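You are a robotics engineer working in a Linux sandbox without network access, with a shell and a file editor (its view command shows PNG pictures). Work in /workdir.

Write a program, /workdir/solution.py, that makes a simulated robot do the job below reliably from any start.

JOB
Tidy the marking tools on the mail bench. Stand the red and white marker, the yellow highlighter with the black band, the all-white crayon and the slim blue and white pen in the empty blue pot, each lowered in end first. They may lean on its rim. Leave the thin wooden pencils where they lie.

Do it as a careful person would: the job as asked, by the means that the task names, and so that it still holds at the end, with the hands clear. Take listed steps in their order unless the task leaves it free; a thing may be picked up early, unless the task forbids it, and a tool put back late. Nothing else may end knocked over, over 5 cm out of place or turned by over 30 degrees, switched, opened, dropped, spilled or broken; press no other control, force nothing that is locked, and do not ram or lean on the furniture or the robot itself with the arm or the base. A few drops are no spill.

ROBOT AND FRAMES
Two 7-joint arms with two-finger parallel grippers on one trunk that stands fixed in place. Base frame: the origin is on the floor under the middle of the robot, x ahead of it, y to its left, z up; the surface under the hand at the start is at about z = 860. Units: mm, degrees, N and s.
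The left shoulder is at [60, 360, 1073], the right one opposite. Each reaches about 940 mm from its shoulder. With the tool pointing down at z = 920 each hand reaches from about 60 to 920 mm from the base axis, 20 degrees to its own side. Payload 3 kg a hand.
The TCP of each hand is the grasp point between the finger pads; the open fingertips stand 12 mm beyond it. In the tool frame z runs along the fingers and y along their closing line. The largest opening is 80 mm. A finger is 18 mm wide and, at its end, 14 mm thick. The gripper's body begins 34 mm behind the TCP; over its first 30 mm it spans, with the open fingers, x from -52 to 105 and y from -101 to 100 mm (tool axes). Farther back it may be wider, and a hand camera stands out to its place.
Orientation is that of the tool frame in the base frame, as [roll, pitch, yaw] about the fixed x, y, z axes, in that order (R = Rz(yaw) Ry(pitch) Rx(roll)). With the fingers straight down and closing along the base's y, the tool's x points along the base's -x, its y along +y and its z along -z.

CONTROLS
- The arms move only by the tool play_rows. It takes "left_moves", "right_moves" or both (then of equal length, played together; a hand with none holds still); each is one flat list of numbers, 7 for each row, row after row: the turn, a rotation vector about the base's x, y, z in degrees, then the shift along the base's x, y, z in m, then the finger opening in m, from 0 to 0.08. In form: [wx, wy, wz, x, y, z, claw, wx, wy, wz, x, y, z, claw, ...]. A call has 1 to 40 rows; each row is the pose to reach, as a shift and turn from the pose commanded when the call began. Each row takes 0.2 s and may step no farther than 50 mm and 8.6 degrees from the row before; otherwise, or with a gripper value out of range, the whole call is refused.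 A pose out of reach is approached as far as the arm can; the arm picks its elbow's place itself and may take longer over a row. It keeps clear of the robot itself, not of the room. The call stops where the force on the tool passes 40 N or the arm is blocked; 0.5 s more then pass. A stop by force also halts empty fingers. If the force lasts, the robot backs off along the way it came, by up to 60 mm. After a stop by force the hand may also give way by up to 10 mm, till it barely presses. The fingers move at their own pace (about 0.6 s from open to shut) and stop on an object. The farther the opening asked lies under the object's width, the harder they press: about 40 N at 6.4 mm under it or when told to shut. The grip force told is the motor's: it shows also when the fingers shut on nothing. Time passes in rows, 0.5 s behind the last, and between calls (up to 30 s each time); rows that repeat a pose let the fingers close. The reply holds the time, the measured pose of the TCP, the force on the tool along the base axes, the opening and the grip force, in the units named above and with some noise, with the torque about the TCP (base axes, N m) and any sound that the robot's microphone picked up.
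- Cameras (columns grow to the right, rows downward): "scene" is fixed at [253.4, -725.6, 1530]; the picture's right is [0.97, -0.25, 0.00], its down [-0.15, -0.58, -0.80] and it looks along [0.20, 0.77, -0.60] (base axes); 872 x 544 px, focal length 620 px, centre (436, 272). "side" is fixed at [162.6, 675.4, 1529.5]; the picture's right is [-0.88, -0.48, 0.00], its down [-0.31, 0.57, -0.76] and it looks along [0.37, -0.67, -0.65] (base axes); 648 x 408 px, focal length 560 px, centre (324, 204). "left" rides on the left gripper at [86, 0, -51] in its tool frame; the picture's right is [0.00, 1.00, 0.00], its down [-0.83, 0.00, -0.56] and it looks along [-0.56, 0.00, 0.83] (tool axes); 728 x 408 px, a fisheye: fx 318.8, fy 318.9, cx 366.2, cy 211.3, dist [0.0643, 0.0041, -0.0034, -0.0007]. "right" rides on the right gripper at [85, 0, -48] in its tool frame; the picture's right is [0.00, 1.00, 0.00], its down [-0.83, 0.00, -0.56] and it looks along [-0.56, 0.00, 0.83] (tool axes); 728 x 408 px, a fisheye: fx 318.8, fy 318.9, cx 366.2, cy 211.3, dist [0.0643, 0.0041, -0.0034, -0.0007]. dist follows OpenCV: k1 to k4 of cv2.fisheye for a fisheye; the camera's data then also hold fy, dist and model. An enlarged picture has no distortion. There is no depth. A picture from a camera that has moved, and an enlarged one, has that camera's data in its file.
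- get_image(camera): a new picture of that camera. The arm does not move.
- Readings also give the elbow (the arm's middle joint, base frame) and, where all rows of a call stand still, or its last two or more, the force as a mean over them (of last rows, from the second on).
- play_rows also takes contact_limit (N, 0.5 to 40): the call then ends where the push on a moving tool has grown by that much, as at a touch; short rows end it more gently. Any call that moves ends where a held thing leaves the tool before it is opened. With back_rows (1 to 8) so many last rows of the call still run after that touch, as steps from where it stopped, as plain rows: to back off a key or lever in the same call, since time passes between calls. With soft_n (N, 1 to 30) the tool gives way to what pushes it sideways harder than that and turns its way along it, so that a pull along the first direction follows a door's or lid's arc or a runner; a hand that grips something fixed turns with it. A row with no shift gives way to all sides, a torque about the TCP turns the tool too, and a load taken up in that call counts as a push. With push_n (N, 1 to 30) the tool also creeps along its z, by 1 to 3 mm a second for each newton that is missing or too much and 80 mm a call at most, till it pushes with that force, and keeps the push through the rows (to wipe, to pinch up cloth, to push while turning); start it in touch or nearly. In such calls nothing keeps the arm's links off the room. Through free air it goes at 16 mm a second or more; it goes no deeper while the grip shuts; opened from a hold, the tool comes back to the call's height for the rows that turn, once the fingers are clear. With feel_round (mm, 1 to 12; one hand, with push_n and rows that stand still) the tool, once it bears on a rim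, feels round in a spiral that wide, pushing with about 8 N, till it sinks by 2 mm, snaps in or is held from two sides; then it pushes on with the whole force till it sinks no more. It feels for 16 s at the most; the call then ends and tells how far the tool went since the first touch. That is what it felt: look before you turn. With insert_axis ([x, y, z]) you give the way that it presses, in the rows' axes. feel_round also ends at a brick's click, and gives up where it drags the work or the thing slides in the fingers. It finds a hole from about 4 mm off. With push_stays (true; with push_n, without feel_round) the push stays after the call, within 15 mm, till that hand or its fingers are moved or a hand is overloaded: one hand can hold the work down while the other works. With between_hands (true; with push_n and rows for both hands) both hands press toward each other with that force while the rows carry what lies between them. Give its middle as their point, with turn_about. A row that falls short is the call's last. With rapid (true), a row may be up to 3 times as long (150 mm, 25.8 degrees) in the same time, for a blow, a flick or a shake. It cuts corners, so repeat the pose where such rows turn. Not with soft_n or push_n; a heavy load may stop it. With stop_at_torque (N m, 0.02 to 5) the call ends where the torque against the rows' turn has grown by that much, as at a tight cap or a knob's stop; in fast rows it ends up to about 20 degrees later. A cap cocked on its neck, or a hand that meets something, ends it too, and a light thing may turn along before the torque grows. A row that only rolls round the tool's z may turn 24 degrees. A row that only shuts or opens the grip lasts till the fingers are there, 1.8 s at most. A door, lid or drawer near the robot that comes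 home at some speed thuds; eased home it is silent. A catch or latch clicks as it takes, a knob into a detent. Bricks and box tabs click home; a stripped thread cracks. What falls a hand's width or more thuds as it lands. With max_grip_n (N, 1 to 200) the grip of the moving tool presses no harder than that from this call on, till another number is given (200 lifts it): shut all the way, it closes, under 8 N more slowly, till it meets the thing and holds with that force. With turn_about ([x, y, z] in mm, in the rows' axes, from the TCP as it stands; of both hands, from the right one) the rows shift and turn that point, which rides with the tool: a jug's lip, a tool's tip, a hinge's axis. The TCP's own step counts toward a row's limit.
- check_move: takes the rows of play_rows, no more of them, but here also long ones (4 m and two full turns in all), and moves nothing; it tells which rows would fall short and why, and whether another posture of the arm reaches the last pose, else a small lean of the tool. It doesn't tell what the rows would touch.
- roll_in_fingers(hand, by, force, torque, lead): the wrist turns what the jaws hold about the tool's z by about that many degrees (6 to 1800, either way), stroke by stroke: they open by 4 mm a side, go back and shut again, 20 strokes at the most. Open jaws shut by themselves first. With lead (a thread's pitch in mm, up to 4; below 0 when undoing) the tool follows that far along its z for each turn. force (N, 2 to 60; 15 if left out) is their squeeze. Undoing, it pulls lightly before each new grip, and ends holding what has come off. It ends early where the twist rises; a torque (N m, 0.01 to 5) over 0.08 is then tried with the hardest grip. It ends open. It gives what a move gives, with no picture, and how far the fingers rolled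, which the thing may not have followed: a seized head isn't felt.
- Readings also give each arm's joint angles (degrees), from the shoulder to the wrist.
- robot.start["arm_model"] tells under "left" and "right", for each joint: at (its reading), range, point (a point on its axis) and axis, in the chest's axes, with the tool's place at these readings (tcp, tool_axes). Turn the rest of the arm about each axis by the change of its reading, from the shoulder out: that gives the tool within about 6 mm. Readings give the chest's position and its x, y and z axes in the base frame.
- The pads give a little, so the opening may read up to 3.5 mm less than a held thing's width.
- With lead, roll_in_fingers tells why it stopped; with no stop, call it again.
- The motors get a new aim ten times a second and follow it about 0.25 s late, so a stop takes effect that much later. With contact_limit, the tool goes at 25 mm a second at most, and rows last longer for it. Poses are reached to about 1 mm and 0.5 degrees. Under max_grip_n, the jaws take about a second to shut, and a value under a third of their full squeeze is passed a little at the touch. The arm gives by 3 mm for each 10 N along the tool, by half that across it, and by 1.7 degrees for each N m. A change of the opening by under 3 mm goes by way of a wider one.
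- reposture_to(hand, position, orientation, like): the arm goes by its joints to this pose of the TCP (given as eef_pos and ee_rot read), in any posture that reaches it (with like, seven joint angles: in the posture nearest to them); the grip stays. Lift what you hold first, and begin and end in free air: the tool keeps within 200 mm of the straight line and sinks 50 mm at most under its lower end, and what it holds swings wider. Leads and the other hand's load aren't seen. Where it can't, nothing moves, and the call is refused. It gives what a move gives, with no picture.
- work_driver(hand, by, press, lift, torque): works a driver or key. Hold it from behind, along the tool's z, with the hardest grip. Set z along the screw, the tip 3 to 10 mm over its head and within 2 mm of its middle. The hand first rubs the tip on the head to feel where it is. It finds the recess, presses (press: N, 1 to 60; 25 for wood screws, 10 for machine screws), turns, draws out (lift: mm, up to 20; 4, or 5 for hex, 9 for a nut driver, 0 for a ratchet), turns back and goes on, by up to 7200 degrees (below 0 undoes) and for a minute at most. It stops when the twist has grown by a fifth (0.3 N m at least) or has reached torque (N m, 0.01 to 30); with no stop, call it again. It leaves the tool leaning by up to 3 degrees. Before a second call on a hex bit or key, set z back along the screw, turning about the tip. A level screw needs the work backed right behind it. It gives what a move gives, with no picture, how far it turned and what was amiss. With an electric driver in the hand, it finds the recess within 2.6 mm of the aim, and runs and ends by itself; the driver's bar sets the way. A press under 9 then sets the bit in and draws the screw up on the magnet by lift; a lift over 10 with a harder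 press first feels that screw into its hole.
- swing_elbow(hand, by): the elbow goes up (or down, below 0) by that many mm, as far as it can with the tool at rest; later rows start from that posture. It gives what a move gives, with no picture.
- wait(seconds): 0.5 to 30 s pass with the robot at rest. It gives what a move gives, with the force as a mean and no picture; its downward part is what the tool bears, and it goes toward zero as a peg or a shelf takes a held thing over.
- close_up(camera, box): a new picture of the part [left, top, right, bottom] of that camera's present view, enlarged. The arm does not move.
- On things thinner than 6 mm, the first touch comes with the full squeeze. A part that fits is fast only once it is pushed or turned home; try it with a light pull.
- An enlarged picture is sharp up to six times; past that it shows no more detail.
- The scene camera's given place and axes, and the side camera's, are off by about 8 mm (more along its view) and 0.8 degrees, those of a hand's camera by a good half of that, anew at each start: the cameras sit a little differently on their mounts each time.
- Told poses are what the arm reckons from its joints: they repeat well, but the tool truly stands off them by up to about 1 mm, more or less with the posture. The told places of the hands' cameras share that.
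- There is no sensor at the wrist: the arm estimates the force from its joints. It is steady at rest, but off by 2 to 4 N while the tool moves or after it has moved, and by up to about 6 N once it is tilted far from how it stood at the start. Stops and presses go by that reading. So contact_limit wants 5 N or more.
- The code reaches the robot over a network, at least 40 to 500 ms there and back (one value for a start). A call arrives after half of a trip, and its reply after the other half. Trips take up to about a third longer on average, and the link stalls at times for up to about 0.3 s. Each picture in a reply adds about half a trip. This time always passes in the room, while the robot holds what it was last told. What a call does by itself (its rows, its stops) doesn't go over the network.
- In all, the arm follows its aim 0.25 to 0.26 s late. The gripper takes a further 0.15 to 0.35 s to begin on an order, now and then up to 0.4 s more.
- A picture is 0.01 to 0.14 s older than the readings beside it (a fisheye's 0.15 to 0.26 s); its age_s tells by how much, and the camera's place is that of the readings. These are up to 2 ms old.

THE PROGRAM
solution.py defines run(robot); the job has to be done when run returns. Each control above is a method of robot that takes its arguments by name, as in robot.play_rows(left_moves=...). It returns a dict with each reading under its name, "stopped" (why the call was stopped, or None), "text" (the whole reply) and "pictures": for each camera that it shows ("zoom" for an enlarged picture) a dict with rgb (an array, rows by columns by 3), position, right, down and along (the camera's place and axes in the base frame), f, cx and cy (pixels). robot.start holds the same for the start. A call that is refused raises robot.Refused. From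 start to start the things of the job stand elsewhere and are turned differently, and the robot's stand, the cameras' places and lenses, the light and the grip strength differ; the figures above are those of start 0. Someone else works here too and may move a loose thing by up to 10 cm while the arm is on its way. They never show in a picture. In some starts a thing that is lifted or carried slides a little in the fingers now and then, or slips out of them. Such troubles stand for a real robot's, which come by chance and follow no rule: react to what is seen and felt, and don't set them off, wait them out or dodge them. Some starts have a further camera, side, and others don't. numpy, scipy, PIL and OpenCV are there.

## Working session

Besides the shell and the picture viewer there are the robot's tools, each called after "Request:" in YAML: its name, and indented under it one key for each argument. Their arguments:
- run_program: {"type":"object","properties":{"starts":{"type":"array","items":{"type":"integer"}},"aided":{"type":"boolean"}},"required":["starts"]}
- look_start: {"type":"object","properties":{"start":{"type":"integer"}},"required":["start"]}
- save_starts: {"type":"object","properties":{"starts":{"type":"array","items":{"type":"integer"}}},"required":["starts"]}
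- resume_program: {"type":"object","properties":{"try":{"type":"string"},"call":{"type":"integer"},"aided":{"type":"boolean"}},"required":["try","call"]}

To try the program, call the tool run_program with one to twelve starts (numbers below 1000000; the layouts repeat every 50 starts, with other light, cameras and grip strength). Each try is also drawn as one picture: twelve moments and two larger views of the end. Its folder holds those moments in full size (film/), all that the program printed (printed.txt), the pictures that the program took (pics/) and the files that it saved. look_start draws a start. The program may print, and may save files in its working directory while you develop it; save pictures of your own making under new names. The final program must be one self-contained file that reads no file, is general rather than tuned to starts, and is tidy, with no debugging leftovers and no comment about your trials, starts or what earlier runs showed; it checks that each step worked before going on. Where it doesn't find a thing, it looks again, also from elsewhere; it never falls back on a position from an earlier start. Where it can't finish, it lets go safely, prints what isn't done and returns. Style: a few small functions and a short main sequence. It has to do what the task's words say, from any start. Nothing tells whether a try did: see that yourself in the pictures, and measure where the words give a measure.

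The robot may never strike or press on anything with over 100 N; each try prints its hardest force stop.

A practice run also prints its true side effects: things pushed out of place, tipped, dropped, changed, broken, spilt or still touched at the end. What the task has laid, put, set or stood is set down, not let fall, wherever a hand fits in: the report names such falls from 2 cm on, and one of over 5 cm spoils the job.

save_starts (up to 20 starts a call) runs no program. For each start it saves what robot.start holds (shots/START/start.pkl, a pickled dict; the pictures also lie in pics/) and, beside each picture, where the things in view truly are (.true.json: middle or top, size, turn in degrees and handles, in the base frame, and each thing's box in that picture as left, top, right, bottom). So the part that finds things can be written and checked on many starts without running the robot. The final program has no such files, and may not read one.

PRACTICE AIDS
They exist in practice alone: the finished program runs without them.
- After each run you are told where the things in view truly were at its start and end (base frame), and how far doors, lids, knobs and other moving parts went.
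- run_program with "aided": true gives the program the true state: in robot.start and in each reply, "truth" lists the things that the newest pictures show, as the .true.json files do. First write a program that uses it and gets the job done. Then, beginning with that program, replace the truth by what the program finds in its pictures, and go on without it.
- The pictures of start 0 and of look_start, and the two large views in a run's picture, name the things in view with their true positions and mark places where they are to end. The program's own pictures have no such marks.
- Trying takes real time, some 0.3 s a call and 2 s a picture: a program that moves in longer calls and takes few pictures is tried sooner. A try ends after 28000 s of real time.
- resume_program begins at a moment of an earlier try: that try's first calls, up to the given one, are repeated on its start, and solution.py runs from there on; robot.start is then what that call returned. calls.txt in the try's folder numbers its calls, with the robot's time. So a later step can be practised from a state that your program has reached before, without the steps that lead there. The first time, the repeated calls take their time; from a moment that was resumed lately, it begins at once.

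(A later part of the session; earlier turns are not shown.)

```bash
cd /workdir; cat p3_see.py p4_plan.py
```

```text
# ---------------------------------------------------------------- cameras

class View:
    """A picture from a hand camera, and the way from places in the room to its pixels."""

    def __init__(self, arm, picture):
        self.arm, self.picture = arm, picture
        self.eye, self.axes = np.array(picture["position"]), np.c_[picture["right"], picture["down"], picture["along"]]
        smooth = cv2.GaussianBlur(np.float32(picture["rgb"]), (0, 0), 0.3 + picture["f"] / 750)
        red, green, blue = np.log(smooth + 6).transpose(2, 0, 1)
        rows, columns = np.indices(red.shape)
        seen = np.float32(np.hypot(columns - picture["cx"], rows - picture["cy"]) < 1.15 * picture["f"])
        for *centre, radius in finger_balls(arm.width):
            circle = in_room(arm.pose, centre) + (radius + 3) * heading(np.arange(0.0, 360, 45)) @ self.axes.T
            cv2.fillConvexPoly(seen, np.int32(self.pixels(circle)), 0)
        self.image = np.dstack([(red + green + blue) / 3, red - green, green - blue, seen])

    def pixels(self, points):
        picture, error = self.picture, self.arm.mount_error
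        local = ((points - self.eye) @ self.axes - error[:3]) @ Rot.from_rotvec(error[3:], degrees=True).as_matrix()
        flat = local[..., :2] / np.maximum(local[..., 2:], 1)
        if picture.get("model") == "fisheye":
            slope = np.hypot(flat[..., :1], flat[..., 1:]) + 1e-9
            angle = np.arctan(slope)
            flat *= angle * np.polyval([*picture["dist"][::-1], 1], angle ** 2) / slope
        return flat * [picture["f"], picture.get("fy", picture["f"])] + [picture["cx"], picture["cy"]]

    def sample(self, points):
        """The colours at a table of points, and whether each is in view."""
        values = cv2.remap(self.image, np.float32(self.pixels(points)), None, cv2.INTER_LINEAR)
        return values[..., :3] - np.float32(self.arm.bench_colour), values[..., 3] > 0.99

    def across(self, points, ways):
        """At points on an edge: the colour just before it, the contrast to that beyond, and the trust in both."""
        pixel = np.linalg.norm(points - self.eye, axis=-1, keepdims=True) / self.picture["f"]
        steps = ways * (pixel + np.resize([0.4, 1.3, 2.2], points.shape[-2])[:, None])
        (before, seen), (beyond, seen_too) = self.sample(points - steps), self.sample(points + steps)
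        return before, before - beyond, (seen & seen_too) * np.minimum(1.2 / pixel[..., 0], 1) ** 3


def plane(height):
    """A table of points 2 mm apart over the whole working area; x grows by row and y by column."""
    x, y = np.mgrid[160:860:2.0, -700:700:2.0]
    return np.dstack([x, y, np.full_like(x, height)])


def grain(view, grid):
    colour, seen = view.sample(grid)
    fine = cv2.GaussianBlur(colour[..., 0], (0, 0), 1) - cv2.GaussianBlur(colour[..., 0], (0, 0), 4)
    return np.where(seen & (np.linalg.norm(grid - view.eye, axis=-1) < 650), np.tanh(fine / 0.06), np.nan)


def matched_spots(first, second, grid, half=16, reach=10):
    """Pairs of points of the grid at which two views show the same patch of grain."""
    pairs, wide = [], half + reach
    for row, column in product(*(range(wide, size - wide, half) for size in grid.shape[:2])):
        patch = first[row - half:row + half + 1, column - half:column + half + 1]
        window = second[row - wide:row + wide + 1, column - wide:column + wide + 1]
        if np.isfinite(patch.sum() + window.sum()):
            match = cv2.matchTemplate(window, patch, cv2.TM_CCOEFF_NORMED)
            peak = np.maximum(match - match.max() + 0.15, 0)
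            if match.max() > 0.7 and peak[1:-1, 1:-1].sum() > 0.999 * peak.sum():
                shift = 2 * (np.array(ndimage.center_of_mass(peak)) - reach)
                pairs.append((grid[row, column], grid[row, column] + np.r_[shift, 0]))
    return np.reshape(pairs, (-1, 2, 3))


def calibrate(arms, views):
    """Find how the cameras sit on their mounts, since all views must agree on where the bench's grain lies,
    and what colour the bench has for each."""
    def corrected(index, points, errors):
        view, error = views[index], errors[index]
        eye = view.eye + view.axes @ error[:3]
        rays = Rot.from_rotvec(view.axes @ error[3:], degrees=True).apply(points - view.eye)
        return (eye + rays * (BENCH - eye[2]) / rays[:, 2:])[:, :2]

    def misfit(unknown):
        mounts, postures = np.split(unknown.reshape(-1, 6), [len(arms)])
        errors = mounts[[arms.index(view.arm) for view in views]] + postures
        gaps = [corrected(a, spots[:, 0], errors) - corrected(b, spots[:, 1], errors) for a, b, spots in matches]
        gaps = np.arcsinh(np.concatenate(gaps) / 0.3) * 0.3  # things that rise from the bench count for little
        return np.concatenate([gaps, mounts / np.repeat([5, 0.5], 3), postures / np.repeat([0.6, 0.1], 3)], None)

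    grid = plane(BENCH)
    grains = [grain(view, grid) for view in views]
    matches = [(a, b, matched_spots(grains[a], grains[b], grid)) for a, b in combinations(range(len(views)), 2)]
    matches = [match for match in matches if len(match[2])]
    unknown = least_squares(misfit, np.zeros(6 * (len(arms) + len(views))), max_nfev=60).x
    for arm, error in zip(arms, unknown.reshape(-1, 6)):
        colours = [views[index].sample(points[None])[0][0] for *pair, spots in matches
                   for index, points in zip(pair, spots.swapaxes(0, 1)) if views[index].arm is arm]
        arm.mount_error += error
        arm.bench_colour += np.median(np.concatenate(colours), axis=0)


# ---------------------------------------------------------------- finding things

SHARES = np.arange(0.025, 1, 0.05)
ARC = heading(np.linspace(-45, 45, 6))


def climb(score, seeds, spread, enough):
    """Random search from the best seeds on: the best parameters, or None if they don't score enough."""
    pool, dice = np.atleast_2d(seeds), np.random.default_rng(0)
    for shrink in np.geomspace(1, 0.06, 12):
        best = pool[np.argsort(-score(pool))[:int(5 + 50 * shrink)]]
        pool = np.r_[best, dice.choice(best, 400) + dice.normal(size=(400, len(spread))) * spread * shrink]
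    scores = score(pool)
    return pool[scores.argmax()] if scores.max() >= enough else None


def peaks(scores, grid, count):
    rows, columns = np.nonzero(scores == ndimage.maximum_filter(scores, 7))
    return grid[rows, columns, :2][np.argsort(-scores[rows, columns])[:count]]


def likeness(contrast, colour):
    """1 where a contrast is that of this colour on the bench, 0 where it is no nearer to it than no contrast."""
    weights = np.float32([0.4, 1, 1])
    miss = (((contrast - np.float32(colour)) * weights) ** 2).sum(-1) / ((colour * weights) ** 2).sum(-1)
    return np.maximum(1 - miss, 0)


def behind_pot(points, eye, pot):
    """Whether the pot's wall hides the points from this eye."""
    offset, ray = (points - pot)[..., :2], eye - points
    ray = ray / np.linalg.norm(ray[..., :2], axis=-1, keepdims=True)
    nearest = -(offset * ray[..., :2]).sum(-1)
    square = POT_RADIUS ** 2 + nearest ** 2 - (offset ** 2).sum(-1)
    half = np.sqrt(np.maximum(square, 0))
    wall = np.where(nearest > half, nearest - half, nearest + half)
    return (square > 0) & (wall > 0) & (points[..., 2] + wall * ray[..., 2] < POT_RIM)


def outline(rod, places, eye):
    """The edges that this eye sees of a rod, for a batch of places: points on them, the way across each,
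    its weight, and the colours before and beyond it."""
    along = unit(places[:, 1:] - places[:, :1])
    across = unit(np.cross(along, places[:, :1] - eye))
    facing = np.cross(along, across)
    colours = np.array([*rod.colours, (0, 0, 0)])
    middle = places[:, :1] + along * rod.length * SHARES[:, None]
    spread = np.linalg.norm(np.cross(along, unit(middle - eye)), axis=-1, keepdims=True)
    bands = colours[np.searchsorted(rod.joints, SHARES)]
    edges = [(middle + side * across * rod.radius, side * across, spread, bands, 0) for side in (-1, 1)]
    for band, share in enumerate((0, *rod.joints, 1), -1):
        middle, sign = places[:, :1] + along * rod.length * share, 1 if share else -1
        way = sign * np.cross(unit(middle - eye), across)
        bulge = facing if 0 < share < 1 else facing * np.sign((facing * way).sum(-1, keepdims=True))
        arc = rod.radius * (ARC[:, :1] * bulge + ARC[:, 1:2] * across)
        edges.append((middle + arc, way, 1, *colours[[band, band + 1]][::sign]))
    return [np.concatenate(parts, 1) for parts in zip(*(np.broadcast_arrays(*edge) for edge in edges))]


def rod_score(views, rod, places, on_bench=False, weigh=lambda points, eye: 1):
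    """How well the views show the rod at each of a batch of places: 0 by chance, 0.75 at best."""
    total = count = 0
    for view in views:
        points, ways, weight, own, other = outline(rod, places, view.eye)
        own, other = own[0], other[0]
        colour, contrast, trust = view.across(points, ways)
        miss = np.linalg.norm((colour - own) * [0.12, 1, 1], axis=-1) / (0.2 + 0.35 * np.hypot(*own.T[1:]))
        plain = np.exp(-miss ** 2) * (0.2 + 0.8 * np.tanh(np.linalg.norm(contrast, axis=-1) / 0.35))
        match = np.where(on_bench | other.any(-1), (plain + 2 * likeness(1.2 * contrast, own - other)) / 3, plain)
        total += ((match - 0.25) * weight[..., 0] * trust * weigh(points, view.eye)).mean(1)
        count += trust.mean(1)
    return total / np.maximum(count, 0.7)


def find_lying(views, tool, pot, near=None):
    """The place of a tool that lies on the bench, or None. It is sought everywhere, or only `near` a place."""
    def places(spots):
        middle = np.insert(spots[..., :2], 2, BENCH + tool.radius, axis=-1)
        return middle[..., None, :] + heading(spots[..., 2:]) * [[tool.length / 2], [-tool.length / 2]]

    def score(spots):
        return rod_score(views, tool, places(spots), True, lambda points, eye: ~behind_pot(points, eye, pot))

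    seeds = lying_seeds(views, tool) if near is None else np.r_[near.mean(0)[:2], bearing(near[0] - near[1])]
    best = climb(score, seeds, [6, 6, 4], 0.15)
    return None if best is None else places(best)


def lying_seeds(views, tool):
    """Every way (x, y, heading) in which the tool could lie with its cap on a spot of the cap's colour."""
    grid, spots, turns = plane(BENCH + tool.radius), [], np.arange(0.0, 360, 6)
    for view in views:
        colour, seen = view.sample(grid)
        around = (cv2.medianBlur(np.uint8(colour.clip(-2, 2) * 60 + 128.5), 31) - np.float32(128)) / 60
        spots += [*peaks(cv2.GaussianBlur(likeness(colour - around, tool.colours[0]) * seen, (0, 0), 2), grid, 20)]
    to_middle = heading(turns)[:, :2] * tool.length * (tool.joints[0] - 1) / 2
    return np.concatenate([np.c_[spot + to_middle, turns] for spot in spots])


def find_held(views, tool, pose, grip):
    """The grip on a tool that may have slid and turned between the pads, or None."""
    def grips(slips):
        return grip @ Rot.from_euler("y", slips[..., 3:], degrees=True).as_matrix() + slips[..., None, :3]

    def score(slips):
        return rod_score(views, tool, in_room(pose, grips(slips))) - np.abs(slips) @ [0.002, 0.01, 0.002, 0.001]

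    seeds = list(product(range(-12, 13, 4), [0], range(-12, 13, 4), range(-30, 31, 2)))
    best = climb(score, seeds, [3, 2, 3, 2], 0.05)
    return None if best is None else grips(best[None])[0] * [1, 0, 1]


def find_standing(views, tool, pot, others):
    """The place of a tool that stands in the pot beside the `others`, or None."""
    def places(leans):  # offsets from the pot's middle at its floor and at its rim; the foot's height; which end is up
        foot = np.c_[leans[:, :2] + pot[:2], POT_FLOOR + leans[:, 4]]
        top = foot + tool.length * unit(np.insert(leans[:, 2:4] + pot[:2], 2, POT_RIM, axis=1) - foot)
        return np.where(leans[:, 5, None, None] > 0, np.stack([top, foot], 1), np.stack([foot, top], 1))

    def weigh(points, eye):  # it is dark deep in the pot
        return np.clip((points[..., 2] - POT_FLOOR - 20) / 40, 0, 2) * ~behind_pot(points, eye, pot)

    def score(leans):
        ends = places(leans)
        line = ends[:, :1] + SHARES[:, None] * (ends[:, 1:] - ends[:, :1])
        overlap = sum(np.maximum(tool.radius - 3 - gap_to_rod(line, *other).min(1), 0) for other in others.items())
        overlap += np.maximum(np.linalg.norm(leans[:, :4].reshape(-1, 2, 2), axis=-1) - reach - 2, 0).sum(1)
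        return rod_score(views, tool, ends, weigh=weigh) - 0.03 * overlap - 0.003 * np.abs(leans[:, 4])

    reach = POT_BORE - tool.radius
    spots = [spot for spot in product(np.arange(-27.5, 28, 5.5), repeat=2) if np.hypot(*spot) < reach + 1]
    seeds = [(*foot, *mouth, 1, end) for foot, mouth, end in product(spots[::2], spots, (-1, 1))]
    best = climb(score, seeds, [8, 8, 3, 3, 3, 0], 0.1)
    return None if best is None else places(best[None])[0]


def blueness(colour):
    return np.clip(colour[..., 1:].sum(-1) / -0.7, 0, 1)


def pot_score(views, spots):
    """How well the views show the pot's blue rim and dark wall at each of a batch of spots."""
    places = np.insert(spots, 2, BENCH, axis=1)[:, None] + np.outer([0, POT.length], UP)
    ring, total, count = heading(np.arange(0.0, 360, 5)), 0, 0
    for view in views:
        colour, contrast, trust = view.across(places[:, 1:] + ring * (POT_RADIUS - 0.4), ring)
        total += (blueness(colour) * blueness(contrast) * trust).mean(1)
        count += trust.mean(1)
    return total / np.maximum(count, 0.7) + rod_score(views, POT, places, True)


def find_pot(views):
    """The middle of the pot's foot, or None."""
    grid, seeds = plane(POT_RIM), []
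    off_rim = np.hypot(*np.ogrid[-42:43:2, -42:43:2]) - POT_RADIUS
    ring = np.where(off_rim < 0, 1, -0.85) * (np.abs(off_rim) < 6)
    for view in views:
        colour, seen = view.sample(grid)
        seeds += [*peaks(cv2.filter2D(blueness(colour) * seen, -1, ring), grid, 10)]
    best = climb(lambda spots: pot_score(views, spots), seeds, [3, 3], 0.25)
    return None if best is None else np.r_[best, BENCH]


def pot_has_moved(view, pot):
    """Whether a view from the side shows the pot elsewhere than it is thought to be."""
    seen = find_pot([view])
    return seen is not None and np.linalg.norm(np.cross(seen - pot, unit(pot - view.eye))) > 10


def find_obstacles(views):
    """Boxes (lowest corner, highest corner) around the parcel and the rows of things at the back."""
    def share(grid, test):
        samples = [view.sample(grid) for view in views]
        return sum(test(colour) * seen for colour, seen in samples) / (sum(seen for _, seen in samples) + 0.5)

    grid = plane(BENCH)
    bare = share(grid, lambda colour: np.linalg.norm(colour * [0.1, 1, 1], axis=-1) < 0.15)
    bare = bare[:, np.abs(grid[0, :, 1]) < 400].mean(1)
    front = grid[np.argmax(ndimage.minimum_filter1d(bare, 7) > 0.6 * bare.max()), 0, 0] - 6
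    grid = plane(BENCH + PARCEL[2])
    brown = share(grid, lambda colour: likeness(colour, CARDBOARD)) ** 2 * (grid[..., 0] > front + 60)
    middle = np.r_[peaks(ndimage.uniform_filter(brown, np.int32(PARCEL[:2] / 2)), grid, 1)[0], BENCH]
    half = PARCEL * [0.5, 0.5, 1] + 5
    rows = [([front + depth, -2000, 0], [2000, 2000, BENCH + height]) for depth, height in BACK_ROWS]
    return np.array([(middle - half, middle + half), *rows])

# ---------------------------------------------------------------- planning

def gap_to_rod(points, rod, ends):
    along = unit(ends[1] - ends[0])
    nearest = ends[0] + np.clip((points - ends[0]) @ along, 4, rod.length - 4)[..., None] * along
    return np.linalg.norm(points - nearest, axis=-1) - rod.radius


def gap_to_things(bench, points, but):
    """Distance from each point to the nearest thing on the bench, the tool `but` aside."""
    off_wall = np.linalg.norm(points[..., :2] - bench.pot[:2], axis=-1) - (POT_RADIUS + POT_BORE) / 2
    gaps = [np.hypot(off_wall, np.maximum(points[..., 2] - POT_RIM, 0)) - (POT_RADIUS - POT_BORE) / 2]
    gaps += [np.linalg.norm(points - points.clip(*box), axis=-1) for box in bench.obstacles]
    gaps += [gap_to_rod(points, tool, ends) for tool, ends in {**bench.lying, **bench.standing}.items() if tool != but]
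    return np.min(gaps, axis=0)


def hand_gap(bench, poses, opening, but):
    """How far the hand keeps from all things at each of the poses."""
    balls = hand_balls(opening)
    centres = poses[:, None, :3] + balls[:, :3] @ turn_of(poses).as_matrix().swapaxes(1, 2)
    return (gap_to_things(bench, centres, but) - balls[:, 3]).min(1)


def grasp_pose(tool, ends, tilt, inset, yaw):
    """The pose that grips a lying tool `inset` from one end, the fingers slanting along it about as `yaw` says."""
    near, far = sorted(ends, key=lambda end: end @ heading(yaw))
    along = unit(far - near)
    tip_depth = 12 * np.cos(np.radians(tilt)) + 9 * np.sin(np.radians(tilt))
    place = near + along * (inset - 2) + UP * (tip_depth - tool.radius)
    return np.r_[place, unwrapped([180, -tilt, bearing(along)], yaw)]


def free_lanes(bench, tool):
    """Straight ways down into the pot: their feet, their upward directions and their gaps."""
    reach = POT_BORE - tool.radius - 3.5
    spots = [share * reach * heading(angle) for share in (0.25, 0.55, 0.82, 1) for angle in np.arange(0.0, 360, 30)]
    feet, mouths = np.array([pair for pair in product(spots, spots)
                             if np.linalg.norm(pair[0] - pair[1]) < 16]).swapaxes(0, 1)
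    rising = unit(mouths - feet + UP * (POT_RIM - POT_FLOOR))
    feet = feet + np.r_[bench.pot[:2], POT_FLOOR]
    lines = feet[:, None] + np.arange(10, 150, 10)[:, None] * rising[:, None]
    gaps = gap_to_things(bench, lines, tool).min(1) - tool.radius
    best = gaps >= min(gaps.max() - 2.5, 6)
    return feet[best], rising[best], gaps[best]


def placements(bench, tool, grip, seat, yaws):
    """For each yaw of the hand the best way into the pot: (merit, pose above it, pose at its floor)."""
    top, tip = sorted(grip, key=np.linalg.norm)
    pitch = np.degrees(np.arctan2(*(tip - top)[[0, 2]]))
    feet, rising, gaps = free_lanes(bench, tool)
    aside = (feet + rising * tool.length - bench.pot) @ heading(seat)
    for yaw in yaws:
        upright = turn_of([0, 0, 0, 180, pitch, yaw])
        turns = Rot.from_rotvec(np.cross(upright.apply(unit(top - tip)), rising)) * upright
        poses = np.c_[feet - turns.apply(tip), unwrapped(turns.as_euler("xyz", degrees=True), yaw)]
        room = np.min([hand_gap(bench, poses + np.pad(rising * rise, ((0, 0), (0, 3))), 2 * tool.radius + 4, tool)
                       for rise in (0, 20)], axis=0)
        merit = 1.5 * np.minimum(gaps, 7) + np.minimum(room, 6) + 0.1 * aside
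        best = merit.argmax()
        if room[best] > -8:
            yield merit[best], shifted(poses[best], rising[best] * 150), poses[best]


def best_route(bench, options):
    """Of the options (merit, arm, poses, ...) the best that its arm can follow, or None."""
    ranked = []
    for arm in bench.arms:
        own = [option for option in options if option[1] is arm]
        spares = arm.rehearse(np.array([option[2] for option in own]), bench.obstacles[-1, 0, 0]) if own else []
        ranked += [(option[0] + 0.5 * min(spare, 14), option) for option, spare in zip(own, spares) if spare >= 0]
    ranked.sort(key=lambda pair: -pair[0])
    return next((option[1:] for _, option in ranked[:40] if option[1].can_follow(option[2])), None)


def plan_pick(bench, tool):
    """Choose an arm and a grip that get the tool from the bench into the pot: (arm, poses, tilt, inset)."""
    ends, options, ways_in = bench.lying[tool], [], {}
    lie = bearing(ends[1] - ends[0]) % 180
    deepest = tool.length - 102
    for tilt, inset, yaw in product((45, 37, 29, 20, 10), {min(deepest, 20), 12}, lie + np.array([-180, 0, 180, 360])):
        grasp = grasp_pose(tool, ends, tilt, inset, yaw)
        above = np.r_[grasp[:2], TRAVEL, grasp[3:]]
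        room = hand_gap(bench, np.linspace(grasp, above, 8), 2 * tool.radius + 18, tool).min()
        if room < 1 or abs(yaw - 180) > 230:
            continue
        if (tilt, inset) not in ways_in:
            ways_in[tilt, inset] = list(placements(bench, tool, in_hand(grasp, ends), SEATS[tool], range(0, 361, 20)))
        for arm, (merit, over, down) in product(bench.arms, ways_in[tilt, inset]):
            merit += 0.5 * min(room, 12) + 0.25 * tilt + 0.2 * inset - 0.01 * abs(over[5] - yaw)
            merit += 0.01 * min(arm.side * grasp[1], 0) + 3 * arm.side * heading(over[5])[1]
            options.append((merit, arm, [above, grasp, above, over, down], tilt, inset))
    return best_route(bench, options)



def plan_place(bench, arm, tool, grip, seat, yaws):
    """Choose how the held tool goes into the pot: the poses above it and at its floor, or None."""
    plan = best_route(bench, [(merit + 3 * arm.side * heading(over[5])[1], arm, [over, down])
                              for merit, over, down in placements(bench, tool, grip, seat, yaws)])
    return plan and plan[1]
```

```bash
cd /workdir; cat p5_job.py dev.py ed.py
```

```text
# ---------------------------------------------------------------- the job

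class Bench:
    """The two arms, and where things were last seen."""

    def __init__(self, robot):
        self.arms = [Arm(robot, "left"), Arm(robot, "right")]
        self.pot, self.obstacles, self.lying, self.standing = None, [], {}, {}

    def other(self, arm):
        return self.arms[1 - self.arms.index(arm)]

    def around_pot(self, radius, height):
        return self.pot + list(product((-radius, radius), (-radius, radius), (0, height)))

    def watch(self, arm):
        """The other hand's view of the pot and of what hangs over it."""
        return self.other(arm).look(self.around_pot(130, 260))


def park(bench, arm):
    """Lift the hand and take it out to its own side, from where it looks across the bench."""
    aside = 480 if bench.pot is None else max(480, arm.side * bench.pot[1] + 340)
    rest = np.array([400, arm.side * aside, BENCH + 380, 180, 25, 180 - 90 * arm.side])
    arm.move(shifted(arm.pose, UP * max(TRAVEL - arm.pose[2], 0)))
    arm.move(rest)
    arm.settle(rest)


def survey(bench, turn):
    """Look over the whole bench with both hands, from other places at each `turn`, and find all things anew."""
    views, offset = [], min(turn, 1) * 40 * heading(140.0 * turn)
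    for arm in bench.arms:
        park(bench, bench.other(arm))
        for x, y, height, pitch, yaw in (480, 160, 340, -22, 0), (540, 400, 320, -25, 70), (570, 110, 280, -30, -90), (430, 350, 300, -20, -110):
            arm.move(shifted([x, y * arm.side, BENCH + height, 180, pitch, 180 + yaw * arm.side], offset), opening=80)
            views.append(arm.look())
    park(bench, bench.arms[-1])
    if turn == 0:
        calibrate(bench.arms, views)
    bench.pot, bench.obstacles, bench.lying = find_pot(views), find_obstacles(views), {}
    if bench.pot is not None:
        places = {tool: find_lying(views, tool, bench.pot) for tool in TOOLS}
        bench.lying = {tool: place for tool, place in places.items() if place is not None}
        look_into_pot(bench, bench.arms[int(bench.pot[1] < 0)])


def look_into_pot(bench, arm):
    """From three sides, see where the pot is and how the tools stand in it; true if the pot was found."""
    views, ahead = [], bearing(bench.pot - arm.model["point"][0])
    for yaw in ahead + 180 + arm.side * np.array([-160, -45, 70]):
        arm.move(np.r_[bench.pot + 50 * heading(yaw) + 260 * UP, 180, 0, yaw], opening=80)
        views.append(arm.look(bench.around_pot(70, 140)))
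    park(bench, arm)
    pot, bench.standing = find_pot(views), {}
    if pot is None:
        return False
    bench.pot = pot
    for tool in TOOLS:
        place = None if tool in bench.lying else find_standing(views, tool, pot, bench.standing)
        if place is not None:
            bench.standing[tool] = place
    return True


def pick(bench, arm, tool, above, tilt, inset):
    """Come down on the tool, looking again at each stage, and lift it: the grip on it, or None."""
    ends = bench.lying[tool]
    if not arm.move(above, opening=2 * tool.radius + 18):
        return None
    if pot_has_moved(bench.watch(arm), bench.pot):
        return None
    for height, tolerance in (70, 12), (0, 8), (None, 6):
        seen = find_lying([arm.look()], tool, bench.pot, near=ends)
        if seen is None or np.linalg.norm(seen - ends, axis=1).max() > tolerance:
            return None
        if height is not None:
            ends = seen
            goal = shifted(grasp_pose(tool, ends, tilt, inset, above[5]), UP * height)
            arm.move(goal, contact_limit=8)
            if np.linalg.norm(arm.pose[:3] - goal[:3]) > 4:
                return None
    arm.move(opening=0)
    grip = in_hand(arm.pose, ends) * [1, 0, 1]
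    if arm.holds(tool):
        arm.move(shifted(arm.pose, UP * (TRAVEL - arm.pose[2])))
    return grip if arm.holds(tool) else None


def lower_in(bench, arm, tool, grip, over, down):
    """Lower the tool till it touches. Let go if that is at the pot's floor, else bring it back up."""
    rising = unit((over - down)[:3])
    if not arm.move(over):
        return False
    arm.move(shifted(down, -8 * rising), contact_limit=7)
    if not arm.holds(tool) or (arm.pose - down)[:3] @ rising > 15 or pot_has_moved(bench.watch(arm), bench.pot):
        arm.move(over, mm=15)
        return False
    arm.move(opening=2 * tool.radius + 5)
    arm.move(shifted(arm.pose, 60 * rising), mm=10)
    arm.move(over)
    return True


def stand(bench, arm, tool, grip):
    """Stand the held tool in the pot; when something is amiss, look into the pot and try another way in."""
    for seat in SEATS[tool] + np.array([0, 60, -60, 180]):
        way = plan_place(bench, arm, tool, grip, seat, range(0, 361, 20))
        if way and arm.move(way[0]) and arm.holds(tool):
            views = arm.look(), bench.watch(arm)
            seen = find_held(views, tool, arm.pose, grip)
            if seen is not None and not pot_has_moved(views[1], bench.pot):
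                grip, way = seen, plan_place(bench, arm, tool, seen, seat, [arm.pose[5]])
                if way and lower_in(bench, arm, tool, grip, *way):
                    return True
        park(bench, arm)
        if not arm.holds(tool):
            return False
        look_into_pot(bench, bench.other(arm))
    return False


def tidy(bench, tool):
    """Take one tool from the bench to the pot; true if it is then seen standing there."""
    plan = plan_pick(bench, tool)
    if plan is None:
        return False
    arm, (above, grasp, *_), tilt, inset = plan
    grip = pick(bench, arm, tool, above, tilt, inset)
    if grip is not None and stand(bench, arm, tool, grip):
        del bench.lying[tool]
        return look_into_pot(bench, arm) and len(bench.standing) + len(bench.lying) == len(TOOLS)
    if arm.holds(tool) and arm.move(above):
        arm.move(grasp, contact_limit=8)
    arm.move(opening=2 * tool.radius + 18)
    park(bench, arm)
    return False


def run(robot):
    bench, tries = Bench(robot), dict.fromkeys(TOOLS, 0)
    for turn in range(8):
        survey(bench, turn)
        while bench.lying:
            tool = min(bench.lying, key=lambda tool: tries[tool] // 2)
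            tries[tool] += 1
            if not tidy(bench, tool):
                break
        if len(bench.standing) == len(TOOLS):
            return
    print("Not done: not seen standing in the pot:", ", ".join(tool.name for tool in TOOLS if tool not in bench.standing))


# ======== development wrapper (not part of the final file)
import json as _json, sys as _sys, time as _time
_LOG=[]; _TRUTH={}; _ARMS=[]; _out=open('trace.txt','w'); _S={'score':None,'t':0,'n':0}
_TN={MARKER:'marker',HIGHLIGHTER:'highlighter',CRAYON:'lumber crayon',PEN:'pen'}
np.set_printoptions(precision=1,suppress=True,linewidth=200)
def _p(*a): print('[%d %.0fs]'%(_S['n'],_S['t']),*a,file=_out,flush=True)
def _c(n): return np.array(_TRUTH[n]['centre']) if n in _TRUTH else np.full(3,np.nan)
class _Spy:
    def __init__(s,r): s.r=r; s.start=r.start; s.Refused=r.Refused
    def __getattr__(s,n):
        def f(**k):
            _S['n']+=1
            r=getattr(s.r,n)(**k); _S['t']=r.get('time',_S['t'])
            _TRUTH.update({t['name']:t for t in r.get('truth',[])})
            if n=='check_move' and 'short' in r['text']: _p('      check:',r['text'][:200])
            if n=='play_rows' and (r['stopped'] or 'heard' in r['text']): _p('      stop:',(r['stopped'] or '')[:110],[l for l in r['text'].split('\n') if 'heard' in l])
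            return r
        return f
_look=Arm.look
def _look2(self,at=None):
    v=_look(self,at); fr=_sys._getframe(1); tool=fr.f_locals.get('tool'); grip=fr.f_locals.get('grip')
    _LOG.append(dict(tag=fr.f_code.co_name+(' '+tool.name if tool else ''),arm=self.name,n=_S['n'],grip=None if grip is None else grip.tolist(),poses={self.name:self.pose.tolist()},widths={self.name:self.width},truth={k:t for k,t in _TRUTH.items() if k in [*_TN.values(),'pencil pot','sample parcel']}))
    _json.dump(_LOG,open('log.json','w')); return v
Arm.look=_look2
_move=Arm.move
def _move2(self,*g,**k):
    ok=_move(self,*g,**k)
    if not ok: _p('      move fell short in',_sys._getframe(1).f_code.co_name,self.name,self.pose,'off',self.pose-g[-1] if g else '',self.joints,'w',self.width)
    return ok
Arm.move=_move2
_climb=climb
def climb(score,seeds,spread,enough):
    b=_climb(score,seeds,spread,-9); _S['score']=s=round(float(score(b[None])[0]),2); _S['best']=b
    return b if s>=enough else None
def _wrap(name,say):
    f=globals()[name]
    def g(*a,**k):
        r=f(*a,**k); _p(say(r,*a,**k)); return r
    globals()[name]=g
def _err(r,tool): return 'NONE %s'%_S['best'] if r is None else 'at %s err %s'%(r.mean(0),r.mean(0)-_c(_TN[tool]))
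def _cal(r,arms,views): np.save('cal.npy',[np.r_[a.mount_error,a.bench_colour] for a in arms]); return 'calibrate %s'%[(a.mount_error,a.bench_colour.round(2).tolist()) for a in arms]
_wrap('calibrate',_cal)
_wrap('find_lying',lambda r,v,tool,pot,near=None:'  lying%s %s %s %s'%('' if near is None else ' near',tool.name,_S['score'],_err(r,tool)))
_wrap('find_standing',lambda r,v,tool,*a:'  standing %s %s %s %s'%(tool.name,_S['score'],_err(r,tool),_S['best']))
_wrap('find_held',lambda r,v,tool,pose,grip:'  held %s %s %s %s'%(tool.name,_S['score'],_err(None if r is None else in_room(pose,r),tool),_S['best']))
_wrap('find_pot',lambda r,v:'  pot%d %s %s'%(len(v),_S['score'],'NONE' if r is None else 'at %s err %s'%(r[:2],(r-_c('pencil pot'))[:2])))
_wrap('find_obstacles',lambda r,v:'  parcel at %s err %s front err %.0f'%(r[0].mean(0)[:2],(r[0].mean(0)-_c('sample parcel'))[:2],r[1,0,0]-BACK_ROWS[0][0]-_c('sample parcel')[0]+294))
_wrap('plan_pick',lambda r,b,tool:'PLAN %s %s'%(tool.name,r and (r[0].name,r[2],r[3],r[1][1].round(),r[1][-1].round())))
_wrap('plan_place',lambda r,b,arm,tool,grip,*a:'  place %s'%(r and (r[1].round(),'room %.1f'%hand_gap(b,r[1][None],2*tool.radius+4,tool)[0],'gap %.1f'%(gap_to_things(b,np.linspace(*in_room(r[1],grip),20),tool).min()-tool.radius)),))
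_wrap('pick',lambda r,b,arm,*a:'  pick %s w %s'%('FAILED' if r is None else 'ok',arm.width))
_wrap('lower_in',lambda r,*a:'  lower %s'%('ok' if r else 'FAILED'))
_wrap('tidy',lambda r,b,tool:'tidy %s %s'%(tool.name,'ok' if r else 'FAILED'))
_run=run
def run(robot):
    _run(_Spy(robot)); _p('END cpu %.0f'%_time.process_time())
def sub(f,*pairs):
    s=open(f).read()
    for a,b in pairs:
        assert a in s,(f,a); s=s.replace(a,b)
    open(f,'w').write(s)
def cut(f,a,b,new):
    s=open(f).read(); i=s.index(a); j=s.index(b,i) if b else len(s); open(f,'w').write(s[:i]+new+s[j:])
```

```bash
cd /workdir; cat t14.py t9.py; cat off.py | head -80
```

```text
from t9 import *
import _all
Arm.can_follow=lambda s,g:True
st,T=load(1); r=R(); r.start=st
rng=np.random.default_rng(int(sys.argv[1])); N=0; bad=[]
def parked(b):
    for a in b.arms:
        a.joints=np.array([-10,-30,-10,125,0,85,-100.]); tcp,turn,*_=a.reckon(a.joints[None]); a.pose=np.r_[tcp[0],unwrapped(turn.as_euler('xyz',degrees=True)[0],180-90*a.side)]
        q=follow(a,[[400,a.side*max(480,a.side*b.pot[1]+340),1240,180,25,180-90*a.side]])
    return q
for it in range(int(sys.argv[2])):
    b=Bench(r); e=256+rng.choice([0,0,50,50,100,150,200]); dy=rng.choice([-50,0,50,100,150])
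    mid=np.array([e+294,-330+dy,860.]); half=PARCEL*[.5,.5,1]+5
    b.obstacles=np.array([(mid-half,mid+half),*[([e+d,-2000,0],[2000,2000,860+h]) for d,h in BACK_ROWS]])
    b.pot=np.array([e+rng.uniform(27,235),dy+rng.uniform(-170,170),860]); q=parked(b)
    if it==0: print(q)
    for t,(y0,y1) in zip(TOOLS,[(-370,40),(-480,-80),(-160,320),(0,400)]):
        while 1:
            c=np.array([e+rng.uniform(0,255),dy+rng.uniform(y0,y1),860+t.radius]); ends=c+np.outer([1,-1],heading(rng.uniform(0,360)))*t.length/2
            if gap_to_things(b,np.linspace(*ends,15),t).min()>t.radius+10: break
        b.lying[t]=ends
    for a in b.arms:
        ahead=bearing(b.pot-a.model['point'][0])
        sp=a.rehearse(np.array([[np.r_[b.pot+50*heading(y)+260*UP,180,0,y] for y in ahead+180+a.side*np.array([-160,-45,70])]+[a.pose]]),e+455)
        if sp<1: print('potlook',a.name,b.pot,sp)
    for t in TOOLS:
        N+=1; p=plan_pick(b,t)
        if p is None:
            print('NONE',t.name,'e',e,'c',b.lying[t].mean(0)[:2].round(),'yaw %.0f'%bearing(b.lying[t][0]-b.lying[t][1]),'pot',b.pot[:2].round(),'parcel',mid[:2],flush=True); bad.append((t.name,b.pot,b.obstacles,{k.name:v for k,v in b.lying.items()},{k.name:v for k,v in b.standing.items()})); b.lying.pop(t); continue
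        a,route,tilt,inset=p; b.standing[t]=in_room(route[-1],in_hand(route[1],b.lying.pop(t)))
print(N,len(bad)); pickle.dump(bad,open(f'/tmp/bad{sys.argv[1]}.pkl','wb'))
from off import *
from lib_dev import *
class R: pass
def follow(a,goals):
    for goal in a.path(goals):
        low,high=a.model['range'].T; joints=a.joints[None]; goal=goal[None]; aim=turn_of(goal)
        for _ in range(4):
            tcp, turn, points, axes = a.reckon(joints)
            error = np.c_[goal[:, :3] - tcp, (aim * turn.inv()).as_rotvec() * 300]
            effect = np.concatenate([np.cross(axes, tcp[:, None] - points), axes * 300], 2)
            step = effect @ np.linalg.solve(effect.swapaxes(1, 2) @ effect + 20 * np.eye(6), error[..., None])
            joints = np.clip(joints + np.degrees(step[..., 0]), low, high)
        a.joints=joints[0]; a.pose=goal[0]
    return a.joints.round(),round(np.linalg.norm(error))
if __name__=='__main__':
  st,T=load(1); r=R(); r.start=st; a=Arm(r,'right')
  for x,y,z,pitch,turn in[(470,170,1200,-22,0),(520,340,1200,-15,15),(420,430,1170,-5,70)]:
    print(follow(a,[[x,y*a.side,z,180,pitch,180-turn*a.side]]))
  print(follow(a,[[400,-485,1170,180,33,270]]))
  class B:
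    def seat(s,t): return heading({MARKER:205.,HIGHLIGHTER:285.,CRAYON:65.,PEN:135.}[t])
  b=B(); b.arms=[a]; pc=T['sample parcel']['centre']; print(pc); b.back=pc[0]-550+256+FREE_DEPTH; b.pot=tpot(T)
  b.clutter=cKDTree([[pc[0]+x,pc[1]+y,z] for x in range(-55,56,5) for y in range(-75,76,5) for z in range(870,931,10)])
  b.lying={t:tends(T,t) for t in TOOLS[1:]}; b.standing={}
  Arm.can_follow=lambda s,g:True
  p=plan_pick(b,HIGHLIGHTER)
  for i,g in enumerate(a.path(p[1],200.,30.),1): print(i,g.round(),*follow(a,[g]))
# offline harness
import json,glob,pickle,re,os,time,sys,types
src=''.join(open(f).read() for f in ['p1_head.py','p2_arm.py','p3_see.py','p4_plan.py','p5_job.py'])
open('_all.py','w').write(src)
from _all import *
import _all
TN={MARKER:'marker',HIGHLIGHTER:'highlighter',CRAYON:'lumber crayon',PEN:'pen'}
class FakeArm:
    def __init__(s,name): s.name=name; s.side=1 if name=='left' else -1; s.mount_error=np.zeros(6); s.bench_colour=np.zeros(3)
def loadrun(d):
    L=json.load(open(d+'/log.json'))
    fs=sorted(f for f in glob.glob(d+'/pics/*.png') if not os.path.basename(f).startswith('000_'))
    arms={n:FakeArm(n) for n in('left','right')}
    out=[]
    for l,f in zip(L,fs):
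        p=json.load(open(f[:-4]+'.json')); p['rgb']=cv2.imread(f)[...,::-1].copy()
        a=arms[l['arm']]
        a.pose=np.array(l['poses'][a.name] if 'poses' in l else l['pose']); a.width=l['widths'][a.name] if 'widths' in l else l['width']
        v=View(a,p); v.tag=l['tag']; v.truth=l['truth']; v.log=l; v.file=f; v.pose=a.pose
        out.append(v)
    return list(arms.values()),out
def tends(truth,tool):
    t=truth[TN[tool]]; ti=np.radians(t['tilt'])
    d=heading(float(t['yaw']))*np.cos(ti)
    return np.array(t['centre'])+np.outer([1,-1],d)*tool.length/2
def tpot(truth): return np.r_[truth['pencil pot']['centre'][:2],BENCH]
RUNS=[f'runs/004_start{s}' for s in(1,4,5,6,7,8,9,10)]
def cal(d):
    arms,V=loadrun(d)
    c=d+'/cal.npy'
    if os.path.exists(c):
        for a,e in zip(arms,np.load(c)): a.mount_error=e[:6]; a.bench_colour=e[6:]
    else:
        calibrate(arms,[v for v in V if v.tag=='survey'][:8]); np.save(c,[np.r_[a.mount_error,a.bench_colour] for a in arms])
    return arms,V
np.set_printoptions(precision=2,suppress=True,linewidth=200)

def draw(v,items,pot=None,size=None):
    im=v.picture['rgb'].copy()
    for tool,e in items:
        P,*_=outline(tool,e[None],v.eye)
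        for p in v.pixels(P[0]): cv2.circle(im,tuple(int(x) for x in p.clip(-9999,9999).round()),2,{MARKER:(255,0,255),HIGHLIGHTER:(0,255,255),CRAYON:(0,255,0),PEN:(255,128,0)}[tool],-1)
    if pot is not None:
        for p in v.pixels(pot+UP*90+36*heading(np.arange(0.,360,10))): cv2.circle(im,tuple(int(x) for x in p.clip(-9999,9999).round()),2,(255,255,255),-1)
    if size:
        k=size/max(im.shape); im=cv2.resize(im,None,fx=k,fy=k,interpolation=cv2.INTER_AREA); o=np.zeros((size,size,3),np.uint8); o[:im.shape[0],:im.shape[1]]=im[:size,:size]; im=o
    return im
def sheet(ims,cols,f='/tmp/m.png'):
    ims=list(ims)+[np.zeros_like(ims[0])]*(-len(ims)%cols)
    cv2.imwrite(f,np.vstack([np.hstack(ims[k:k+cols]) for k in range(0,len(ims),cols)])[...,::-1])
```

Request:
run_program:
  starts: [1,6,8]
  aided: true

```text
start 1: the program ran to its end; ended at 363 s after 162 calls; force stops 1, the hardest at 40 N; side effects: none; picture: runs/007_start1/film.png
truly, at the start (base frame, mm): marker middle [502.0, -38.0, 868.0], turned -148.0 degrees; pencil pot middle [391.0, -145.0, 905.0], turned -179.0 degrees; highlighter middle [371.0, -283.0, 867.0], turned 69.0 degrees; lumber crayon middle [279.0, -128.0, 867.0], turned -87.0 degrees; pen middle [369.0, 168.0, 864.0], turned -25.0 degrees; sample parcel middle [550.0, -330.0, 895.0], turned -88.0 degrees; hole punch lever middle [827.0, 230.0, 1051.0], turned to -0.0 degrees (shut 0.0, open 36.0); heavy stapler lever middle [808.0, 23.0, 1043.0], turned to -0.0 degrees (shut 0.0, open 24.0); postal scale tare key middle [629.0, -385.0, 888.0], slid to -0.0 (shut 0.0, open 3.0); sign in a laminating pouch middle [570.0, 185.0, 860.0], turned 178.0 degrees; postage meter clear key middle [769.0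, -487.0, 978.0], slid to -0.0 (shut 0.0, open 3.0); postage meter zero key middle [769.0, -514.0, 978.0], slid to -0.0 (shut 0.0, open 3.0); postal scale middle [723.0, -330.0, 882.0], turned -90.0 degrees; postage meter enter key middle [769.0, -541.0, 978.0], slid to -0.0 (shut 0.0, open 3.0); sealed letter middle [557.0, -623.0, 870.0], turned -88.0 degrees; sealed letter middle [557.0, -619.0, 866.0], turned -90.0 degrees
truly, at the end (base frame, mm): marker middle [384.0, -162.0, 931.0], turned -126.0 degrees; pencil pot middle [391.0, -145.0, 905.0], turned -179.0 degrees; highlighter middle [401.0, -152.0, 928.0], turned 108.0 degrees; lumber crayon middle [384.0, -142.0, 921.0], turned 142.0 degrees; pen middle [367.0, -143.0, 931.0], turned 119.0 degrees; sample parcel middle [550.0, -330.0, 895.0], turned -88.0 degrees; bid middle [375.0, 670.0, 862.0], turned -176.0 degrees; sealed letter middle [557.0, -623.0, 870.0], turned -88.0 degrees; sealed letter middle [557.0, -619.0, 866.0], turned -90.0 degrees; sealed letter middle [557.0, -615.0, 862.0], turned -92.0 degrees; postal scale tare key middle [629.0, -385.0, 888.0], slid to -0.0 (shut 0.0, open 3.0); sign in a laminating pouch middle [570.0, 325.0, 861.0], turned -179.0 degrees
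truly, parts that move: hole punch lever turns from 0 (shut) to 36 (open) degrees: -0 at the start, -0 to -0 on the way, -0 at the end; heavy stapler lever turns from 0 (shut) to 24 (open) degrees: -0 at the start, -0 to -0 on the way, -0 at the end; postal scale tare key slides from 0 (shut) to 3 (open) mm: -0 at the start, -0 to -0 on the way, -0 at the end; postage meter clear key slides from 0 (shut) to 3 (open) mm: -0 at the start, -0 to -0 on the way, -0 at the end; postage meter zero key slides from 0 (shut) to 3 (open) mm: -0 at the start, -0 to -0 on the way, -0 at the end; postage meter enter key slides from 0 (shut) to 3 (open) mm: -0 at the start, -0 to -0 on the way, -0 at the end; staple driver slides from -1 (shut) to 13 (open) mm: 0 at the start, 0 to 0 on the way, 0 at the end; laminator power switch turns from -12 (shut) to 12 (open) degrees: -12 at the start, -12 to -12 on the way, -12 at the end

start 6: the program ran to its end; ended at 710 s after 277 calls; force stops 0; side effects: none; picture: runs/007_start6/film.png
truly, at the start (base frame, mm): marker middle [375.0, 45.0, 868.0], turned 169.0 degrees; pencil pot middle [481.0, -41.0, 905.0], turned 134.0 degrees; highlighter middle [375.0, -444.0, 867.0], turned 74.0 degrees; lumber crayon middle [455.0, 175.0, 867.0], turned 161.0 degrees; pen middle [387.0, 386.0, 864.0], turned 33.0 degrees; hole punch lever middle [828.0, 280.0, 1051.0], turned to -0.0 degrees (shut 0.0, open 36.0); sign in a laminating pouch middle [570.0, 235.0, 860.0], turned 178.0 degrees; sign in a laminating pouch middle [570.0, 375.0, 861.0], turned -179.0 degrees; sample parcel middle [550.0, -280.0, 895.0], turned -88.0 degrees; heavy stapler lever middle [808.0, 73.0, 1043.0], turned to -0.0 degrees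 (shut 0.0, open 24.0); postal scale tare key middle [629.0, -335.0, 888.0], slid to -0.0 (shut 0.0, open 3.0); laminator power switch middle [774.0, 530.0, 952.0], turned to -12.0 degrees (shut -12.0, open 12.0); postage meter clear key middle [769.0, -437.0, 978.0], slid to -0.0 (shut 0.0, open 3.0); postal scale middle [722.0, -280.0, 882.0], turned -90.0 degrees; punch pins middle [890.0, 280.0, 923.0], slid to 0.0 (shut -1.0, open 14.0); hole punch middle [808.0, 280.0, 901.0], turned -90.0 degrees
truly, at the end (base frame, mm): marker middle [463.0, -49.0, 931.0], turned -178.0 degrees; pencil pot middle [481.0, -41.0, 905.0], turned 134.0 degrees; highlighter middle [498.0, -43.0, 931.0], turned -26.0 degrees; lumber crayon middle [480.0, -24.0, 921.0], turned 176.0 degrees; pen middle [471.0, -61.0, 930.0], turned -169.0 degrees; sealed letter middle [557.0, -573.0, 870.0], turned -88.0 degrees; sealed letter middle [557.0, -569.0, 866.0], turned -90.0 degrees; sealed letter middle [557.0, -565.0, 862.0], turned -92.0 degrees; sample parcel middle [550.0, -280.0, 895.0], turned -88.0 degrees; sign in a laminating pouch middle [570.0, 373.0, 861.0], turned -179.0 degrees; contract middle [375.0, -710.0, 862.0], turned 177.0 degrees; postal scale tare key middle [629.0, -335.0, 888.0], slid to -0.0 (shut 0.0, open 3.0); bid middle [375.0, 720.0, 862.0], turned -176.0 degrees; postage meter power switch middle [758.0, -555.0, 979.0], turned to 12.0 degrees (shut -12.0, open 12.0)
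truly, parts that move: hole punch lever turns from 0 (shut) to 36 (open) degrees: -0 at the start, -0 to -0 on the way, -0 at the end; heavy stapler lever turns from 0 (shut) to 24 (open) degrees: -0 at the start, -0 to -0 on the way, -0 at the end; postal scale tare key slides from 0 (shut) to 3 (open) mm: -0 at the start, -0 to -0 on the way, -0 at the end; laminator power switch turns from -12 (shut) to 12 (open) degrees: -12 at the start, -12 to -12 on the way, -12 at the end; postage meter clear key slides from 0 (shut) to 3 (open) mm: -0 at the start, -0 to -0 on the way, -0 at the end; punch pins slides from -1 (shut) to 14 (open) mm: 0 at the start, 0 to 0 on the way, 0 at the end; postage meter power switch turns from -12 (shut) to 12 (open) degrees: 12 at the start, 12 to 12 on the way, 12 at the end; staple driver slides from -1 (shut) to 13 (open) mm: 0 at the start, 0 to 0 on the way, 0 at the end

start 8: the program ran to its end; ended at 947 s after 424 calls; force stops 0; side effects: none; picture: runs/007_start8/film.png
truly, at the start (base frame, mm): marker middle [359.0, -179.0, 868.0], turned -149.0 degrees; pencil pot middle [533.0, -109.0, 905.0], turned -9.0 degrees; highlighter middle [474.0, -438.0, 867.0], turned -63.0 degrees; lumber crayon middle [509.0, 186.0, 867.0], turned -116.0 degrees; pen middle [371.0, 315.0, 864.0], turned 174.0 degrees; sample parcel middle [600.0, -330.0, 895.0], turned -88.0 degrees; hole punch lever middle [878.0, 230.0, 1051.0], turned to -0.0 degrees (shut 0.0, open 36.0); postal scale tare key middle [679.0, -385.0, 888.0], slid to -0.0 (shut 0.0, open 3.0); sign in a laminating pouch middle [620.0, 185.0, 860.0], turned 178.0 degrees; heavy stapler lever middle [858.0, 23.0, 1043.0], turned to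 -0.0 degrees (shut 0.0, open 24.0); postage meter clear key middle [819.0, -487.0, 978.0], slid to -0.0 (shut 0.0, open 3.0); postal scale middle [772.0, -330.0, 882.0], turned -90.0 degrees; postage meter zero key middle [819.0, -514.0, 978.0], slid to -0.0 (shut 0.0, open 3.0); postage meter seven key middle [846.0, -487.0, 978.0], slid to -0.0 (shut 0.0, open 3.0); sign in a laminating pouch middle [620.0, 325.0, 861.0], turned -179.0 degrees; postage meter eight key middle [846.0, -514.0, 978.0], slid to -0.0 (shut 0.0, open 3.0)
truly, at the end (base frame, mm): marker middle [514.0, -114.0, 931.0], turned 177.0 degrees; pencil pot middle [533.0, -109.0, 905.0], turned -9.0 degrees; highlighter middle [553.0, -111.0, 931.0], turned 27.0 degrees; lumber crayon middle [532.0, -92.0, 921.0], turned 84.0 degrees; pen middle [521.0, -127.0, 929.0], turned 178.0 degrees; bid middle [425.0, 670.0, 862.0], turned -176.0 degrees; sample parcel middle [600.0, -330.0, 895.0], turned -88.0 degrees; sealed letter middle [607.0, -623.0, 870.0], turned -88.0 degrees; sealed letter middle [607.0, -619.0, 866.0], turned -90.0 degrees
truly, parts that move: hole punch lever turns from 0 (shut) to 36 (open) degrees: -0 at the start, -0 to -0 on the way, -0 at the end; postal scale tare key slides from 0 (shut) to 3 (open) mm: -0 at the start, -0 to -0 on the way, -0 at the end; heavy stapler lever turns from 0 (shut) to 24 (open) degrees: -0 at the start, -0 to -0 on the way, -0 at the end; postage meter clear key slides from 0 (shut) to 3 (open) mm: -0 at the start, -0 to -0 on the way, -0 at the end; postage meter zero key slides from 0 (shut) to 3 (open) mm: -0 at the start, -0 to -0 on the way, -0 at the end; postage meter seven key slides from 0 (shut) to 3 (open) mm: -0 at the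 start, -0 to -0 on the way, -0 at the end; postage meter eight key slides from 0 (shut) to 3 (open) mm: -0 at the start, -0 to -0 on the way, -0 at the end; laminator power switch turns from -12 (shut) to 12 (open) degrees: -12 at the start, -12 to -12 on the way, -12 at the end
```

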